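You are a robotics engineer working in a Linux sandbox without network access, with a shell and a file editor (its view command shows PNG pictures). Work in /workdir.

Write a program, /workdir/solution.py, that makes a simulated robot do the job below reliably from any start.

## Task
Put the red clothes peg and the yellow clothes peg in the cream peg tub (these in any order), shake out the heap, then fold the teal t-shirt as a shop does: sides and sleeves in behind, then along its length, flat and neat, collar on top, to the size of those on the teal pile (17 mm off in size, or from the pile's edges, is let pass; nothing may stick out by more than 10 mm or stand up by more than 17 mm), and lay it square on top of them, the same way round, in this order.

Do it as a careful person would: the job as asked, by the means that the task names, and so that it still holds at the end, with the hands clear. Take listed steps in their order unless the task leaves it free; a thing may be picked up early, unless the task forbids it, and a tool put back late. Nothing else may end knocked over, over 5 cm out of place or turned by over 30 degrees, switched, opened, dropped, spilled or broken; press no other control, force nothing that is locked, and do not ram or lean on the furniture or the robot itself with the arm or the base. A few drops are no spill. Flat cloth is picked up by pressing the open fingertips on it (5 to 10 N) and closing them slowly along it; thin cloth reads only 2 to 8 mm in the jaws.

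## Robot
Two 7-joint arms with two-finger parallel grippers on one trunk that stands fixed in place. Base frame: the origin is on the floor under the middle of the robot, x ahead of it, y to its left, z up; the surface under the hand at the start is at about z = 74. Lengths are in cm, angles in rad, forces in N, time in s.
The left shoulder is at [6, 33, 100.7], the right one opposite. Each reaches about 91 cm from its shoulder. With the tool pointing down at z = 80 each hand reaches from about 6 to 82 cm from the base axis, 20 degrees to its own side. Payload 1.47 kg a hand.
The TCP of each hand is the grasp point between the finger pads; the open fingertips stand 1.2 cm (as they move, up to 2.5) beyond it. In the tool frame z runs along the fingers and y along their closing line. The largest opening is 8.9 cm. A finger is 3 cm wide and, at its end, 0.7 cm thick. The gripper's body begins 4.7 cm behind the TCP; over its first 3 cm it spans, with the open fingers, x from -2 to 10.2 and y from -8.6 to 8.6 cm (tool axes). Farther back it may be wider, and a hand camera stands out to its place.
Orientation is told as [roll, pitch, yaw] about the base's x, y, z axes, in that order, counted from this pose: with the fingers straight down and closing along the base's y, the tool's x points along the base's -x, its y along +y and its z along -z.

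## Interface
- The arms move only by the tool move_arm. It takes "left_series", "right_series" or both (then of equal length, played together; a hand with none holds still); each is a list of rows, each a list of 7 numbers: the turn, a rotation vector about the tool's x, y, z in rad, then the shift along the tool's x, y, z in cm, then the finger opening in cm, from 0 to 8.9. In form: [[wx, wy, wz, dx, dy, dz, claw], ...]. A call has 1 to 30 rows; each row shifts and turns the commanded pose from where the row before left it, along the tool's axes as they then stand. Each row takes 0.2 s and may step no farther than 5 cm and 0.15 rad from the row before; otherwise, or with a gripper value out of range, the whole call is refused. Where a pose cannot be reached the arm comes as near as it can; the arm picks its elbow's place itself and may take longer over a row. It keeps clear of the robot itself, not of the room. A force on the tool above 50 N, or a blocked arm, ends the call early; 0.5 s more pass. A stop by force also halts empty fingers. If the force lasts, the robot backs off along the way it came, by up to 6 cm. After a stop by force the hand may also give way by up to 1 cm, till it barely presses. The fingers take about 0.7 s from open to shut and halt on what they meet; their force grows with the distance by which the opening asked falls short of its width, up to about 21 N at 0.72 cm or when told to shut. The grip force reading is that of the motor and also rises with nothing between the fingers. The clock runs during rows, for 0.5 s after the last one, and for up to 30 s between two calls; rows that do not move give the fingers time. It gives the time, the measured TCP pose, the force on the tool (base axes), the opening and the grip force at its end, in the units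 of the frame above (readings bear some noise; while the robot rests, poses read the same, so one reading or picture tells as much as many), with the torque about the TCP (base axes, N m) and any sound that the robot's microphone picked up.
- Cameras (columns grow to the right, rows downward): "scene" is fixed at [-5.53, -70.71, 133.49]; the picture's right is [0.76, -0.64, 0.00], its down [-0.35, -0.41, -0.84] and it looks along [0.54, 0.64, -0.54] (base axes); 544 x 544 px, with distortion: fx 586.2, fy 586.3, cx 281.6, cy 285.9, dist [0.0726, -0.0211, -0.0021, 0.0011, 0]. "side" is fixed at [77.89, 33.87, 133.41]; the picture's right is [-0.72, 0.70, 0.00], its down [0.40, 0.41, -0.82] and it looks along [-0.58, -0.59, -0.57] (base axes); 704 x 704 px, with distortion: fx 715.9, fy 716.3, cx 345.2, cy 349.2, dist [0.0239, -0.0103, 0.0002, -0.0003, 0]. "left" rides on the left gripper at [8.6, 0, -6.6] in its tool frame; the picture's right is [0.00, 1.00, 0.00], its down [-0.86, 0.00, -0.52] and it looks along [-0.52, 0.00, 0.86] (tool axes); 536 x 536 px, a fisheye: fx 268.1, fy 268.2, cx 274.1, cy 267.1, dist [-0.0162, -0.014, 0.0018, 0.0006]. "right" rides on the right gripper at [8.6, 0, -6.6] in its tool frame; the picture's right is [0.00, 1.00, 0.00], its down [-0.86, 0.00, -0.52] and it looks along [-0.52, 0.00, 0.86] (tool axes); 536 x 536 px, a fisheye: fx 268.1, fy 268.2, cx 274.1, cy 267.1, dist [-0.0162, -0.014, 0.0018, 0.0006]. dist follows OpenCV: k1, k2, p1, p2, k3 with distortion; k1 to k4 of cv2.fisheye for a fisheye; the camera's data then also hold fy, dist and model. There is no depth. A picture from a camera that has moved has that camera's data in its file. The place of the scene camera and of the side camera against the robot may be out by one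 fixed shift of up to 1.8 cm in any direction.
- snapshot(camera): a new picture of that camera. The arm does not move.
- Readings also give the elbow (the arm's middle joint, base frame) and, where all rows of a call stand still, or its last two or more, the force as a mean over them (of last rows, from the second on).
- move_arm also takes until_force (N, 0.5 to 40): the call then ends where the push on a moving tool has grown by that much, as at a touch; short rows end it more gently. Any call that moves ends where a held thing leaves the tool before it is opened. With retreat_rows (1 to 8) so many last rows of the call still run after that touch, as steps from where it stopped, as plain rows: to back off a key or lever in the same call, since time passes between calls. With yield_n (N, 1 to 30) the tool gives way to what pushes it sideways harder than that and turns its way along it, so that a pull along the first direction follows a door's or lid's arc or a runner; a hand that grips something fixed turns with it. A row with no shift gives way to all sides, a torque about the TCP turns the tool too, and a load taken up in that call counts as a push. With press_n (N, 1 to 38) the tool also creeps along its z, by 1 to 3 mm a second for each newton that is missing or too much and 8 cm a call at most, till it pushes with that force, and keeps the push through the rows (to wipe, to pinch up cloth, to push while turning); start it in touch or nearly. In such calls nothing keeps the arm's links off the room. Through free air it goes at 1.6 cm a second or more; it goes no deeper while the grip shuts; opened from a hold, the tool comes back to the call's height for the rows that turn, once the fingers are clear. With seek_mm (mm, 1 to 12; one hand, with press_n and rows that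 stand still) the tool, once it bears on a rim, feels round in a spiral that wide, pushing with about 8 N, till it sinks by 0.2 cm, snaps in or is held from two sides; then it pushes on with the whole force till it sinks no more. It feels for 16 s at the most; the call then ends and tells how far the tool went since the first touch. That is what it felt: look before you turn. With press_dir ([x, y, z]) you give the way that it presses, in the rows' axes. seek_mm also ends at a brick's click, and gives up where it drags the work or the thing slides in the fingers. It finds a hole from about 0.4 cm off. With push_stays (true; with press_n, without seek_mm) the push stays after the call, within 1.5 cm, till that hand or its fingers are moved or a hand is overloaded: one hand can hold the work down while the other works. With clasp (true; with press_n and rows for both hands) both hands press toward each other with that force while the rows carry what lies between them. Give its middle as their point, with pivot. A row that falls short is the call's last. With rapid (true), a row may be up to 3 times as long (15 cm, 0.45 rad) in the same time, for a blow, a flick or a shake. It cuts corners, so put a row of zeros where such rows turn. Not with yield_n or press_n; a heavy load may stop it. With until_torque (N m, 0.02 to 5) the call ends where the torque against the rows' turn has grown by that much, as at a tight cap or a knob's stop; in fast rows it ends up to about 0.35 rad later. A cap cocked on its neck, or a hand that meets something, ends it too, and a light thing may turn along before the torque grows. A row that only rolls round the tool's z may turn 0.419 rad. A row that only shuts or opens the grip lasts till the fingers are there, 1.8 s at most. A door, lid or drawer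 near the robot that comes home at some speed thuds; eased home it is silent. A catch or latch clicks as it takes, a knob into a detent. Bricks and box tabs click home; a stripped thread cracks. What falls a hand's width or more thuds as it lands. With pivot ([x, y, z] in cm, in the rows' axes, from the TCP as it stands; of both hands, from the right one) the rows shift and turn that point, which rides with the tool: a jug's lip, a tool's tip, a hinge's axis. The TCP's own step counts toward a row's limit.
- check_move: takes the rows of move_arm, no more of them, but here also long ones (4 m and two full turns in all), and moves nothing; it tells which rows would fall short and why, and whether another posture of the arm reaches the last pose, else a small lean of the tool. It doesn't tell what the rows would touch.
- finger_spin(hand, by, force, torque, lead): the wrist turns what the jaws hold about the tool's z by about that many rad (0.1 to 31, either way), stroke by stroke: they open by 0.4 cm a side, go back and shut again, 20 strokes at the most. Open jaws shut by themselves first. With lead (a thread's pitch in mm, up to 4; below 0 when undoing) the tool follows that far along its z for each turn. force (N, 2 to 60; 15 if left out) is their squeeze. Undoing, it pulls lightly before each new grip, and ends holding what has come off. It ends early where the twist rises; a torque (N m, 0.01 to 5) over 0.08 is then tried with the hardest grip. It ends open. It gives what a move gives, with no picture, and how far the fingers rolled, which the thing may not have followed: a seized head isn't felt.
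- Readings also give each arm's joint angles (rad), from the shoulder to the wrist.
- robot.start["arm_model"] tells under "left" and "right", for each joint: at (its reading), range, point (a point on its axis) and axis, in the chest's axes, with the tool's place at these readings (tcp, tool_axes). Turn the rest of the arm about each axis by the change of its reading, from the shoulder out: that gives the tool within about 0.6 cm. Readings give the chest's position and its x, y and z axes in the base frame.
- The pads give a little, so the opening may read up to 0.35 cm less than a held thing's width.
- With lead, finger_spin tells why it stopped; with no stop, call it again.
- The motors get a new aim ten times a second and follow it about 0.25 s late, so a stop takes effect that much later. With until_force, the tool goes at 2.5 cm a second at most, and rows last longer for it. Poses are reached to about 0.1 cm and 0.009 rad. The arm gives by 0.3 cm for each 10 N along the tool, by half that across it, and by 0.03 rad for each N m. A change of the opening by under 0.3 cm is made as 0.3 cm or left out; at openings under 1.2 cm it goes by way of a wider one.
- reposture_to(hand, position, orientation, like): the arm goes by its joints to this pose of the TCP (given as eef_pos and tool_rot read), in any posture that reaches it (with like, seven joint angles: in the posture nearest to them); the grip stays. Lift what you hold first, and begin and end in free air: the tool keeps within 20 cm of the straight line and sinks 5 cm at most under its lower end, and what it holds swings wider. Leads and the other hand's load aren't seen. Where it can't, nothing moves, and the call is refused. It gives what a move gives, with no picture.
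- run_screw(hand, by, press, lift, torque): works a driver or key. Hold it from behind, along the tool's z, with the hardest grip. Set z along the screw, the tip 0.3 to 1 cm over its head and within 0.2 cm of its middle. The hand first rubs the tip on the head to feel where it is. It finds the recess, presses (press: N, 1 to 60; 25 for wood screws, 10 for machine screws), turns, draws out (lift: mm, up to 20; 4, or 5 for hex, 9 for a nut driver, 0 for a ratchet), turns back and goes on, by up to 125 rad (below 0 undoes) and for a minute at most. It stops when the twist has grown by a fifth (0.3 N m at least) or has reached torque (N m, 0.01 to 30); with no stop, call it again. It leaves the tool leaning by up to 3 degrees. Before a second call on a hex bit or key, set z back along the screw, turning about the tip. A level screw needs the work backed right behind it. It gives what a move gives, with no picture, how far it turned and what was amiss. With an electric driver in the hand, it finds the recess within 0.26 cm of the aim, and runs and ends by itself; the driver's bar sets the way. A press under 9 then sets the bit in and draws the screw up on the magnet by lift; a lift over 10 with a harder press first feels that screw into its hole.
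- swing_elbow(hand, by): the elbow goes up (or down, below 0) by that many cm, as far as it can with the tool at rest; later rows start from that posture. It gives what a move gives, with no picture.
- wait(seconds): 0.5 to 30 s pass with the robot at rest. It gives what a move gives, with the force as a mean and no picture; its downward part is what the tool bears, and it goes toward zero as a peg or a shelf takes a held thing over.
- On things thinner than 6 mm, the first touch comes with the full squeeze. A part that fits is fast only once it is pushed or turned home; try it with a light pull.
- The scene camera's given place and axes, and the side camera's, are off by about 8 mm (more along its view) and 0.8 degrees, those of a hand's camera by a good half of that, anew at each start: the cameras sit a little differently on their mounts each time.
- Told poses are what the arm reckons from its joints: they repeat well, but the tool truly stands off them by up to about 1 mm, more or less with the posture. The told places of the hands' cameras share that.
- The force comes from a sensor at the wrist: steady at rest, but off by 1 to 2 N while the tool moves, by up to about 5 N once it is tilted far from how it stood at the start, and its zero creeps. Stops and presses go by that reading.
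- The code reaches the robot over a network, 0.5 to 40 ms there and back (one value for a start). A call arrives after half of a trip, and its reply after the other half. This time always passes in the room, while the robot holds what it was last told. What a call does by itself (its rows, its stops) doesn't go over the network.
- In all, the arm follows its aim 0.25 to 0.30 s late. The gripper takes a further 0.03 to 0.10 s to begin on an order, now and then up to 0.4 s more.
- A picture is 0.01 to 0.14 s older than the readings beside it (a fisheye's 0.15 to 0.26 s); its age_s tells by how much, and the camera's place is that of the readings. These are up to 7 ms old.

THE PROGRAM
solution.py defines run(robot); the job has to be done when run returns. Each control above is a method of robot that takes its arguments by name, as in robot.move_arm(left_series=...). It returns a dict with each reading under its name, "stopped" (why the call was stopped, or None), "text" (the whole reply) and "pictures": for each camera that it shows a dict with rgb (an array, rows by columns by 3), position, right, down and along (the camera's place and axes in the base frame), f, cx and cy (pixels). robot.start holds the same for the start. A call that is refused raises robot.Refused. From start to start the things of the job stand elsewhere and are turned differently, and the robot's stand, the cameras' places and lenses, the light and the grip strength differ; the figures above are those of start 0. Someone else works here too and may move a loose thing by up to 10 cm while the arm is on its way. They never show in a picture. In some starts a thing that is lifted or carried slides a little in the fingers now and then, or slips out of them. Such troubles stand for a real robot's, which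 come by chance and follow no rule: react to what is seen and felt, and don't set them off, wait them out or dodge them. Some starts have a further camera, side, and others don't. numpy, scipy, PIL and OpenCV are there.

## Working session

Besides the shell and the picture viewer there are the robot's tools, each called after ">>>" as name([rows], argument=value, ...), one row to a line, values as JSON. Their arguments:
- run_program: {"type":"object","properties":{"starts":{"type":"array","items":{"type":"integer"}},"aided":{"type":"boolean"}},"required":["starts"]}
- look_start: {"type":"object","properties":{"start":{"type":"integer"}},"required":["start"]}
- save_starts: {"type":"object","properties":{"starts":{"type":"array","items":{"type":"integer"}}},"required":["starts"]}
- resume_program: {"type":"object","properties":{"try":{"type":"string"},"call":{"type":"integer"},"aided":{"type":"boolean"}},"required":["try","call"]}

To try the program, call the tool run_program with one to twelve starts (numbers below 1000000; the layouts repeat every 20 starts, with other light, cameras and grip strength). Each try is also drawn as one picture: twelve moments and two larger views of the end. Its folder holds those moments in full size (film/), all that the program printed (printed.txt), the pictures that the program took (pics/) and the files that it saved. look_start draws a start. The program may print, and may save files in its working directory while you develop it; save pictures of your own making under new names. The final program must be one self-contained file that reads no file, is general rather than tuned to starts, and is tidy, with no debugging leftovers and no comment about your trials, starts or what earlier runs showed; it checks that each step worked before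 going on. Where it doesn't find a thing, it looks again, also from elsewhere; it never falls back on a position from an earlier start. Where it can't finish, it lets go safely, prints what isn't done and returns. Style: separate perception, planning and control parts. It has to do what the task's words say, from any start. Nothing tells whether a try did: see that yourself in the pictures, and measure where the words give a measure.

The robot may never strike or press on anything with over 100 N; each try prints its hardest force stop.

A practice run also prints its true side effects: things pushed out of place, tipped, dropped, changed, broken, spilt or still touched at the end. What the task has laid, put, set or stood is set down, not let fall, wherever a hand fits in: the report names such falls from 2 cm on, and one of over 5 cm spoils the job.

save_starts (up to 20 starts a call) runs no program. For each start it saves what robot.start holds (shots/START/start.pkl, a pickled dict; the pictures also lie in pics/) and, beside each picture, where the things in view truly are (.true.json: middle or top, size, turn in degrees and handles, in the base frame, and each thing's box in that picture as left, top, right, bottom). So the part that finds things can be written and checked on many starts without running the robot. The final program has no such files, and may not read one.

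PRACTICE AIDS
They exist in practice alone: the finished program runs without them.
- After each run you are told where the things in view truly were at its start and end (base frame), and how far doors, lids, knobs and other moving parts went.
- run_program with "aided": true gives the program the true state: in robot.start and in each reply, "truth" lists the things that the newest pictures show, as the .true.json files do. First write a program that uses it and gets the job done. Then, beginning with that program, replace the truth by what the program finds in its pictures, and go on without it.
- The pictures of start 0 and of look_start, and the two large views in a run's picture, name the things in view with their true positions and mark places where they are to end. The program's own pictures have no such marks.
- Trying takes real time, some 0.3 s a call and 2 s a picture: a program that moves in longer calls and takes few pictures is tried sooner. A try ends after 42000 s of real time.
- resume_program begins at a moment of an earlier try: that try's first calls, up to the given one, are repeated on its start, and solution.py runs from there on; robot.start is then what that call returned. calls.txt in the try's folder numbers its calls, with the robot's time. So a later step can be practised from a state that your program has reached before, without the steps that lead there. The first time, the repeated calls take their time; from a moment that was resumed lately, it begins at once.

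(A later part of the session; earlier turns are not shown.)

View /workdir/pics/t.png

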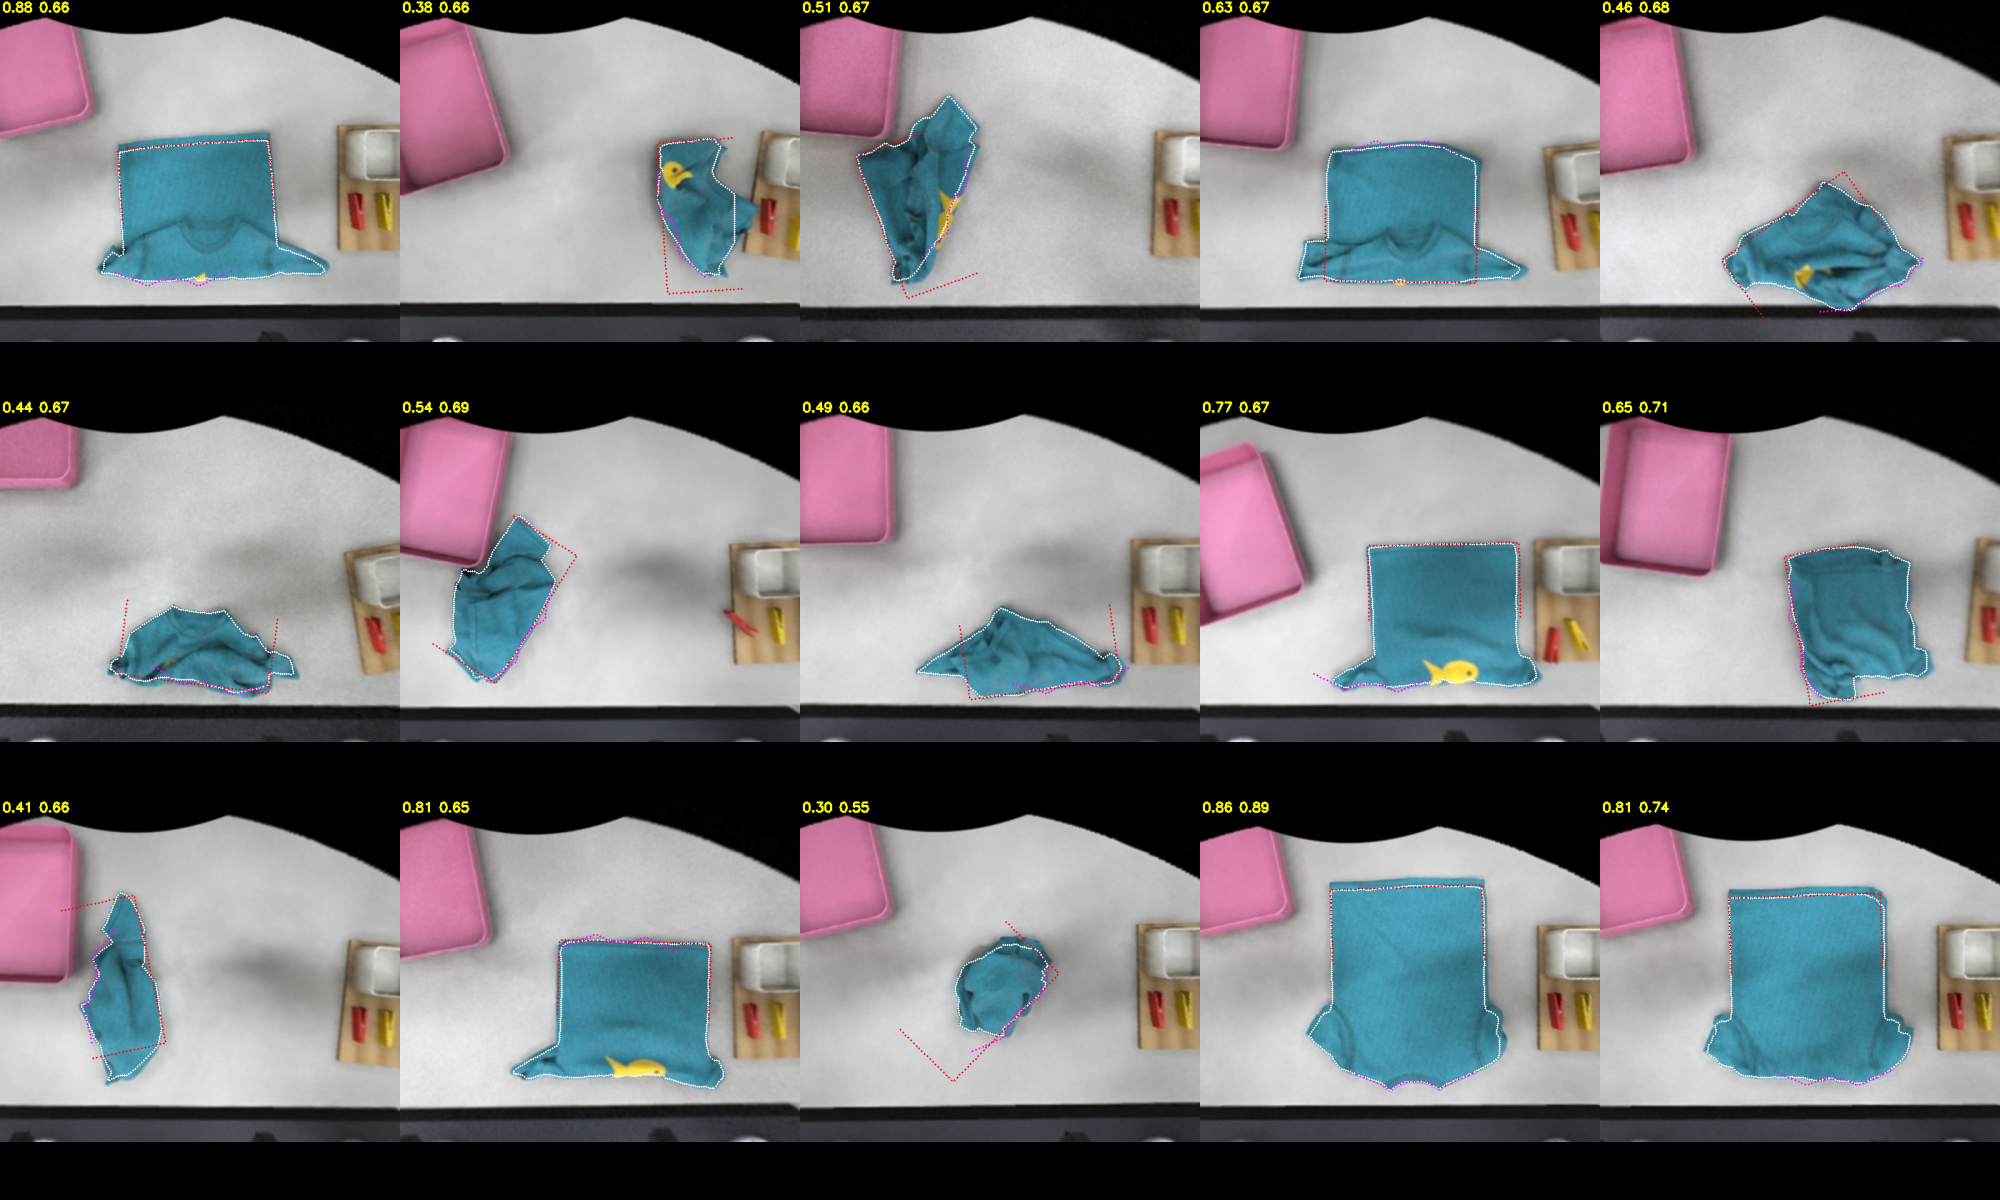

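```bash
cd /workdir; ls; ls src dev; wc -l src/*.py dev/*.py
```

```text
dev
mk.sh
mont.py
pics
runs
sheet.py
shots
solution.py
src
start0
tr.py
tv.py
dev:
base.py
e1.py
e2.py
e3.py
e4.py
e5.py
e6.py
e7.py
e8.py
e9.py
lay.py
load.py
mounts008.pkl
t1.py
t2.py
tcal.py
tcal2.py
tmask.py
tpink.py
tthings.py

src:
p0_head.py
p1_camera.py
p2_things.py
p3_shirt.py
   80 src/p0_head.py
  209 src/p1_camera.py
  105 src/p2_things.py
   60 src/p3_shirt.py
  191 dev/base.py
   16 dev/e1.py
   29 dev/e2.py
   30 dev/e3.py
   38 dev/e4.py
   52 dev/e5.py
   41 dev/e6.py
   46 dev/e7.py
   28 dev/e8.py
   30 dev/e9.py
   17 dev/lay.py
    6 dev/load.py
   10 dev/t1.py
   17 dev/t2.py
   22 dev/tcal.py
   42 dev/tcal2.py
   15 dev/tmask.py
   17 dev/tpink.py
   16 dev/tthings.py
 1117 total
```

```bash
cd /workdir; cat src/p0_head.py src/p1_camera.py
```

```text
"""Pegs into their tub; the t-shirt shaken out, folded and laid on the pile.

Lengths are in cm and angles in rad, in the robot's base frame. The file has
four parts: perception, planning, control, and the job that ties them together.
"""
import itertools
from collections import namedtuple

import cv2
import numpy as np
from scipy.optimize import least_squares, minimize
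from scipy.spatial.transform import Rotation

PI = np.pi
LEFT, RIGHT = "left", "right"
HANDS = (LEFT, RIGHT)
SIDE = {LEFT: 1.0, RIGHT: -1.0}
AHEAD = np.array([1.0, 0.0])
LEFTWARD = np.array([0.0, 1.0])

TABLE = 74.0
BOARD_TOP = TABLE + 0.8
BOARD_HALF = np.array([13.0, 17.0])
BOARD_CORNERS = BOARD_HALF * [(1, -1), (1, 1), (-1, 1), (-1, -1)]
BASIN_HEIGHT = 7.0
TUB_SIDE, TUB_HEIGHT, TUB_FLOOR = 9.5, 4.0, 0.4
PEG_LENGTH, PEG_HEIGHT = 7.2, 1.6
PILE_TOP = BOARD_TOP + 4.2


class Unfinished(Exception):
    """A step of the job that could not be done."""


class Mishap(Exception):
    """Something went wrong that another attempt may put right."""


def unit(vector):
    vector = np.asarray(vector, float)
    return vector / (np.linalg.norm(vector) + 1e-12)


def heading(vector):
    return float(np.arctan2(vector[1], vector[0]))


def towards(angle):
    return np.array([np.cos(angle), np.sin(angle)])


def left_of(vector):
    return np.array([-vector[1], vector[0]])


def wrapped(angle, period=2 * PI):
    return (angle + period / 2) % period - period / 2


def distance(a, b):
    return float(np.linalg.norm(np.subtract(a, b)))


class Place(namedtuple("Place", "origin angle")):
    """A frame on the table: its first axis points along `angle`."""

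    @property
    def along(self):
        return towards(self.angle)

    @property
    def across(self):
        return left_of(self.along)

    def world(self, points):
        return self.origin + np.asarray(points, float) @ np.array([self.along, self.across])

    def local(self, points):
        return (np.asarray(points, float) - self.origin) @ np.array([self.along, self.across]).T


# ---------------------------------------------------------------------------
# Perception: cameras
# ---------------------------------------------------------------------------

class Picture:
    """A hand camera's picture. `mount` is the camera's error on its mount: a turn and a shift in its own axes."""

    def __init__(self, data, mount=np.zeros(6), opening=8.9):
        self.data = data
        self.finger_at = 0.04 + 0.043 * opening
        self.rgb = data["rgb"]
        told = np.array([data["right"], data["down"], data["along"]], float).T
        self.axes = told @ Rotation.from_rotvec(mount[:3]).as_matrix()
        self.position = np.asarray(data["position"], float) + told @ mount[3:]
        self.focal = np.array([data["f"], data["fy"]])
        self.centre = np.array([data["cx"], data["cy"]])

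    def _bent(self, angle):
        k, square = self.data["dist"], angle * angle
        return angle * (1 + square * (k[0] + square * (k[1] + square * (k[2] + square * k[3]))))

    def pixels(self, points):
        seen = (np.asarray(points, float) - self.position) @ self.axes
        radius = np.hypot(seen[..., 0], seen[..., 1]) + 1e-9
        angle = np.arctan2(radius, seen[..., 2])
        pixels = seen[..., :2] * (self._bent(angle) / radius)[..., None] * self.focal + self.centre
        return np.where((angle < 1.2)[..., None], pixels, -1e4)

    def bearings(self, pixels):
        """Unit rays in the camera's own axes."""
        flat = (np.asarray(pixels, float) - self.centre) / self.focal
        bent = np.linalg.norm(flat, axis=-1) + 1e-9
        angle = bent.copy()
        for _ in range(5):
            angle += bent - self._bent(angle)
        return np.concatenate([flat * (np.sin(angle) / bent)[..., None], np.cos(angle)[..., None]], -1)

    def usable(self):
        """Pixels inside the fisheye's circle that do not show the gripper."""
        rows, columns = np.indices(self.rgb.shape[:2])
        x, y = (columns - self.centre[0]) / self.focal[0], (rows - self.centre[1]) / self.focal[1]
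        gripper = (y > 0.62) | ((y > 0.16) & (np.abs(np.abs(x) - self.finger_at - 0.5 * (y - 0.16)) < 0.09 + 0.6 * (y - 0.16)))
        return ((np.hypot(x, y) < 1.06) & ~gripper).astype(np.uint8)


def matched_bearings(pictures):
    """Features that two pictures share, as (first picture, second picture, rays in the first, rays in the second)."""
    sift = cv2.SIFT_create(nfeatures=3000, contrastThreshold=0.006, enable_precise_upscale=True)
    rays, looks = [], []
    for picture in pictures:
        points, look = sift.detectAndCompute(cv2.cvtColor(picture.rgb, cv2.COLOR_RGB2GRAY), picture.usable())
        rays.append(picture.bearings([point.pt for point in points]))
        looks.append(np.sqrt(look / (look.sum(1, keepdims=True) + 1e-6)))
    pairs = []
    for i, j in itertools.combinations(range(len(pictures)), 2):
        a, b = rays[i] @ pictures[i].axes.T, rays[j] @ pictures[j].axes.T
        base = unit(pictures[j].position - pictures[i].position)
        normals = np.cross(base, a)
        normals /= np.linalg.norm(normals, axis=1, keepdims=True)
        can_meet = (np.abs(normals @ b.T) < 0.06) & ((a @ base)[:, None] > b @ base - 0.05) & (a @ b.T > 0.7)
        unlike = np.where(can_meet, np.sqrt(np.maximum(2 - 2 * looks[i] @ looks[j].T, 0)), 2)
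        own = np.arange(len(a))
        best, second = np.argsort(unlike, 1)[:, :2].T
        good = (unlike[own, best] < np.minimum(0.8 * unlike[own, second], 0.42)) & (unlike.argmin(0)[best] == own)
        pairs.append((i, j, rays[i][good], rays[j][best[good]]))
    return pairs


def calibrate_mount(shots):
    """The mount error that makes the features matched between one camera's pictures meet in space."""
    pairs = matched_bearings([Picture(shot) for shot in shots])

    def misses(mount):
        mounted = [Picture(shot, mount) for shot in shots]
        out = []
        for i, j, first, second in pairs:
            a, b = first @ mounted[i].axes.T, second @ mounted[j].axes.T
            base = unit(mounted[j].position - mounted[i].position)
            spread = np.hypot(np.linalg.norm(np.cross(base, a), axis=1), np.linalg.norm(np.cross(base, b), axis=1))
            out.append(np.cross(a, b) @ base / (spread + 1e-6))
        return np.concatenate(out)

    expected = np.array([0.01, 0.01, 0.01, 0.5, 0.5, 0.5])
    mount = np.zeros(6)
    for noise in (0.015, 0.005, 0.002):
        fit = least_squares(lambda m: np.r_[misses(m) / noise, 0.5 * m / expected], mount, loss="cauchy", x_scale=expected)
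        mount = fit.x
    return mount


class TopView:
    """A picture redrawn as seen from straight above, for things at height z, with the table's colour made grey."""

    def __init__(self, picture, z, x_range, y_range, cell=0.15):
        self.cell = cell
        self.corner = np.array([x_range[0], y_range[0]], float)
        x, y = np.meshgrid(np.arange(*x_range, cell), np.arange(*y_range, cell), indexing="ij")
        self.points = np.stack([x, y], -1)
        pixels = picture.pixels(np.stack([x, y, np.full_like(x, z)], -1)).astype(np.float32)
        self.seen = cv2.remap(picture.usable(), pixels, None, cv2.INTER_NEAREST) > 0
        rgb = cv2.remap(picture.rgb, pixels, None, cv2.INTER_LINEAR).astype(np.float32)
        self.rgb = cv2.GaussianBlur(rgb / table_colour(picture), (0, 0), 0.12 / cell)

    def cells(self, points):
        return (np.asarray(points, float) - self.corner) / self.cell

    def sample(self, field, points):
        cells = self.cells(points).astype(np.float32).reshape(-1, 1, 2)[..., ::-1]
        values = cv2.remap(field, np.ascontiguousarray(cells), None, cv2.INTER_LINEAR, borderMode=cv2.BORDER_REPLICATE)
        return values.reshape(np.shape(points)[:-1])

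    def patches(self, mask, least_area):
        """Connected parts of a mask, largest first."""
        count, labels, stats, _ = cv2.connectedComponentsWithStats(mask.astype(np.uint8))
        areas = stats[:, cv2.CC_STAT_AREA] * self.cell ** 2
        return [labels == k for k in sorted(range(1, count), key=lambda k: -areas[k]) if areas[k] >= least_area]

    def outline(self, mask):
        contours, _ = cv2.findContours(mask.astype(np.uint8), cv2.RETR_EXTERNAL, cv2.CHAIN_APPROX_NONE)
        return self.corner + max(contours, key=len)[:, 0, ::-1] * self.cell

    def depth(self, mask):
        """Distance to the mask's edge: positive inside, negative outside."""
        inside = cv2.distanceTransform(mask.astype(np.uint8), cv2.DIST_L2, 5)
        outside = cv2.distanceTransform((~mask).astype(np.uint8), cv2.DIST_L2, 5)
        return np.where(mask, inside - 0.5, 0.5 - outside).astype(np.float32) * self.cell

    def grown(self, mask, by):
        size = 2 * int(round(abs(by) / self.cell)) + 1
        disc = cv2.getStructuringElement(cv2.MORPH_ELLIPSE, (size, size))
        return (cv2.dilate if by > 0 else cv2.erode)(mask.astype(np.uint8), disc) > 0

    def area(self, mask):
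        return float(mask.sum()) * self.cell ** 2

    def coloured(self, colour):
        red, green, blue = np.moveaxis(self.rgb, -1, 0)
        cool = (green + blue) / 2
        masks = {
            "teal": lambda: (red < 0.66 * cool) & (cool - red > 0.06),
            "yellow": lambda: (blue < 0.7 * green) & (green > 0.7 * red) & (blue < 1.3 * green - 0.5 * red) & (red > 0.25),
            "red": lambda: (green < 0.64 * red) & (blue < 0.68 * red) & (blue > 0.8 * green) & (red > 0.25),
            "pink": lambda: (green < 0.72 * red) & (blue > 1.08 * green) & (red > 0.25),
            "wood": lambda: (blue < 0.74 * red) & (green > 0.62 * red) & (green < red) & (red > 0.25),
        }
        return masks[colour]() & self.seen


def table_colour(picture):
    x, y = np.meshgrid(np.arange(26, 80, 1.0), np.arange(-70, 30, 1.0))
    pixels = picture.pixels(np.stack([x, y, np.full_like(x, TABLE)], -1)).astype(np.float32)
    seen = cv2.remap(picture.usable(), pixels, None, cv2.INTER_NEAREST) > 0
    colours = cv2.remap(picture.rgb, pixels, None, cv2.INTER_LINEAR)[seen].astype(np.float32) + 1
    plain = colours[colours.min(1) > 0.62 * colours.max(1)]
    return np.median(plain if len(plain) > 20 else colours, axis=0)



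class Edge:
    """A line with the thing on its left, to be matched with a field that is +1 on the thing and -1 beside it."""

    def __init__(self, *lines, margin=0.8):
        points, inward = [], []
        for a, b in (pair for line in lines for pair in zip(line, line[1:])):
            count = int(np.ceil(distance(a, b) / 0.8))
            points += [np.add(a, np.subtract(b, a) * (k + 0.5) / count) for k in range(count)]
            inward += [left_of(unit(np.subtract(b, a)))] * count
        self.points = np.array(points)
        self.probes = np.array([self.points + margin * np.array(inward), self.points - margin * np.array(inward)])

    def match(self, view, field, place):
        inside, outside = view.sample(field, place.world(self.probes))
        return float(np.mean(inside - outside) / 2)

    def settle(self, view, field, place):
        """The best matching frame near `place`."""
        middle = self.points.mean(0)

        def shifted(frame):
            return Place(frame.world(-middle), frame.angle)

        start = Place(place.world(middle), place.angle)
        return shifted(refined(start, lambda frame: -self.match(view, field, shifted(frame)), 0.4, 0.04))

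    def search(self, view, field, angles):
        """The best matching frame anywhere in the view."""
        stride = int(round(0.45 / view.cell))
        coarse, middle = np.ascontiguousarray(field[::stride, ::stride]), self.points.mean(0)
        found = []
        for angle in angles:
            cells = np.round(Place(np.zeros(2), angle).world(self.probes - middle) / (stride * view.cell)).astype(int)
            radius = np.abs(cells).max()
            kernel = np.zeros((2 * radius + 1,) * 2, np.float32)
            for side, weight in zip(cells + radius, (1, -1)):
                np.add.at(kernel, tuple(side.T), weight)
            score = cv2.filter2D(coarse, -1, kernel, borderType=cv2.BORDER_REPLICATE)
            at = view.points[::stride, ::stride][np.unravel_index(score.argmax(), score.shape)]
            found.append((score.max(), Place(Place(at, angle).world(-middle), angle)))
        return self.settle(view, field, max(found, key=lambda item: item[0])[1])


def refined(place, cost, shift, turn):
    """The frame near `place` with the least cost."""
    start = np.array([*place.origin, place.angle])
    simplex = start + np.vstack([np.zeros(3), np.diag([shift, shift, turn])])
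    options = dict(initial_simplex=simplex, xatol=4e-3, fatol=1e-4)
    best = minimize(lambda q: cost(Place(q[:2], q[2])), start, method="Nelder-Mead", options=options).x
    return Place(best[:2], best[2])
```

```bash
cd /workdir; cat src/p2_things.py src/p3_shirt.py
```

```text
# ---------------------------------------------------------------------------
# Perception: pegs, tub, board and pile
# ---------------------------------------------------------------------------

WORK_X, WORK_Y = (20, 80), (-82, 10)
Pile = namedtuple("Pile", "place length width")


def box_around(points):
    """Smallest rectangle round the points: its frame (first axis along the long side), length and width."""
    corners = cv2.boxPoints(cv2.minAreaRect(points.astype(np.float32))).astype(float)
    short, long = sorted((corners[1] - corners[0], corners[2] - corners[1]), key=np.linalg.norm)
    return Place(corners.mean(0), heading(long)), np.linalg.norm(long), np.linalg.norm(short)


def cloth_patches(view, least_area=40):
    """Teal patches with the print on them filled in."""
    teal = view.coloured("teal")
    cloth = teal | (view.coloured("yellow") & view.grown(view.grown(teal, 2.2), -2.2))
    patches = []
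    for patch in view.patches(view.grown(view.grown(cloth, 0.3), -0.3), least_area):
        for hole in view.patches(~patch, 0)[1:]:
            if view.area(hole) < 3 or view.coloured("yellow")[hole].mean() > 0.3:
                patch = patch | hole
        patches.append(patch)
    return patches


def find_peg(picture, colour, floor=BOARD_TOP):
    """The peg's frame, first axis along it; None if it is not in view."""
    view = TopView(picture, floor + 0.6 * PEG_HEIGHT, WORK_X, WORK_Y, 0.1)
    mask = view.coloured(colour)
    for patch in cloth_patches(view):
        mask &= ~patch
    for patch in view.patches(view.grown(view.grown(mask, 0.6), -0.6), 3.0):
        points = view.points[patch]
        _, length, width = box_around(points)
        if abs(length - PEG_LENGTH) < 1.8 and width < 3.6:
            frame = Place(points.mean(0), heading(np.linalg.svd(points - points.mean(0), full_matrices=False)[2][0]))
            along = frame.local(points)[:, 0]
            return Place(frame.world([(along.min() + along.max()) / 2, 0]), frame.angle)
    return None


def find_tub(picture):
    """The tub's frame, from the bright line of its square rim; None if it is not in view."""
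    view = TopView(picture, BOARD_TOP + TUB_HEIGHT, WORK_X, WORK_Y)
    pale = view.rgb.min(-1)
    ridge = cv2.morphologyEx(pale, cv2.MORPH_TOPHAT, cv2.getStructuringElement(cv2.MORPH_ELLIPSE, (9, 9)))
    ridge = cv2.GaussianBlur(np.minimum(ridge, 0.15) * (pale > 0.6) * view.seen, (0, 0), 1.0)
    half, steps = TUB_SIDE / 2 - 0.15, np.linspace(-3.4, 3.4, 18)
    sides = np.array([Place(np.zeros(2), k * PI / 2).world([(half, s) for s in steps]) for k in range(4)])

    def support(place):
        return np.sqrt(view.sample(ridge, place.world(sides)).mean(1)).mean()

    guesses = []
    for angle in np.arange(0, PI / 2, 0.07):
        score = 0
        for side in Place(np.zeros(2), angle).world(sides):
            kernel = np.zeros((91, 91), np.float32)
            kernel[tuple(np.round(side / view.cell + 45).astype(int).T)] = 1 / len(side)
            score = score + np.sqrt(np.maximum(cv2.filter2D(ridge, -1, kernel), 0))
        guesses.append(Place(view.points[np.unravel_index(score.argmax(), score.shape)], angle))
    place = refined(max(guesses, key=support), lambda place: -support(place), 0.3, 0.04)
    return place if support(place) > 0.17 else None


def peg_in_tub(picture, tub, colour):
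    view = TopView(picture, BOARD_TOP + TUB_FLOOR + 0.6 * PEG_HEIGHT, WORK_X, WORK_Y)
    inside = np.abs(tub.local(view.points)).max(-1) < TUB_SIDE / 2 - 0.8
    return view.area(view.coloured(colour) & inside) > 1.0


def find_board(picture):
    """The board's frame, first axis along its short side and away from the robot; None if it is not in view."""
    view = TopView(picture, BOARD_TOP, WORK_X, WORK_Y)
    wood = view.grown(view.grown(view.coloured("wood"), -0.3), 0.3)
    bare = (view.rgb.min(-1) > 0.86 * view.rgb.max(-1)) & view.seen
    field = cv2.GaussianBlur(wood.astype(np.float32) - bare, (0, 0), 2)
    rim = Edge([BOARD_CORNERS[k % 4] for k in range(5)], margin=0.5)
    place = rim.search(view, field, np.arange(-PI / 2, PI / 2, 0.04))
    return place if rim.match(view, field, place) > 0.3 else None


def find_pile(picture, board):
    """The pile on the board, its frame pointing to the collar (the print is nearer the other end); None if not seen."""
    view = TopView(picture, PILE_TOP - 1.2, WORK_X, (-85, 40))
    for patch in cloth_patches(view, 250):
        place, length, width = box_around(view.points[patch])
        if distance(place.origin, board.origin) < 16 and length < 30:
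            on_print = view.points[patch & view.coloured("yellow")]
            if len(on_print) and place.local(on_print.mean(0))[0] > 0:
                place = Place(place.origin, wrapped(place.angle + PI))
            return Pile(place, length, width)
    return None



def find_basin(picture):
    """Points along the rim of the pink washing tub; none if it is not in view."""
    view = TopView(picture, TABLE + BASIN_HEIGHT, (20, 90), (-10, 60), 0.3)
    patches = view.patches(view.coloured("pink"), 30)
    return view.outline(patches[0]) if patches else np.empty((0, 2))


# ---------------------------------------------------------------------------
# Perception: the shirt
# ---------------------------------------------------------------------------

# The flat shirt's outline in its own frame, which starts at the hem's middle and points to the collar.
HALF_WIDTH, SHIRT_LENGTH = 15.9, 43.5
HEM_LINE = ((16, HALF_WIDTH), (0, HALF_WIDTH), (0, -HALF_WIDTH), (16, -HALF_WIDTH))
TOP_LINE = ((40.3, -12.5), (43.5, -5.3), (42.3, -2.7), (42, 0), (42.3, 2.7), (43.5, 5.3), (40.3, 12.5))
HEM, TOP = Edge(HEM_LINE), Edge(TOP_LINE)
Fit = namedtuple("Fit", "place match")


class Silhouette:
    """The loose shirt's outline on the table, as far as several pictures agree on it."""

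    def __init__(self, pictures, board):
        views = [TopView(picture, TABLE + 0.4, (12, 84), (-42, 42)) for picture in pictures]
        self.view = view = views[0]
        cloth = [each.coloured("teal") | each.coloured("yellow") for each in views]
        agreed = np.any(cloth, 0) & np.all([mask | ~each.seen for mask, each in zip(cloth, views)], 0)
        off_board = (np.abs(board.local(view.points)) > BOARD_HALF + 0.5).any(-1) & (board.local(view.points)[..., 1] > 0)
        patches = view.patches(view.grown(view.grown(agreed & off_board, 0.45), -0.45), 40)
        if not patches:
            raise Mishap("the shirt is not in view")
        self.mask = ~view.patches(~patches[0], 0)[0]
        self.outline = view.outline(self.mask)
        self.points = view.points[self.mask]
        self.printed = view.points[self.mask & np.any([each.coloured("yellow") for each in views], 0)]
        self.field = np.clip(view.depth(self.mask) / 0.8, -1, 1)

    def fit(self, edge, near=None):
        """Where an edge of the shirt matches best: anywhere, or near a given frame."""
        if near is None:
            place = edge.search(self.view, self.field, np.arange(-PI, PI, 0.07))
        else:
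            place = edge.settle(self.view, self.field, near)
        return Fit(place, edge.match(self.view, self.field, place))

    def covers(self, points):
        return float(np.mean(self.view.sample(self.field, points) > 0))

    def shows_print(self, shirt):
        """Whether the chest print lies on top where the shirt's frame expects it."""
        along, across = shirt.local(self.printed).T
        return np.sum((along > 18) & (along < 36) & (np.abs(across) < 11)) * self.view.cell ** 2 > 14

    def extent(self, frame, axis, low, high):
        """Least and greatest reach along one axis of a frame, typical of the band from `low` to `high` on the other."""
        local = frame.local(self.points)
        bands = [local[np.abs(local[:, 1 - axis] - at) < 0.4, axis] for at in np.linspace(low, high, 7)]
        if not all(len(band) for band in bands):
            raise Mishap("the shirt does not lie where it should")
        return np.median([(band.min(), band.max()) for band in bands], axis=0)

    def outward(self, tip):
        """The way in which a corner of the outline points."""
        near = self.points[np.linalg.norm(self.points - tip, axis=1) < 4.5]
        return unit(tip - near.mean(0))
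```

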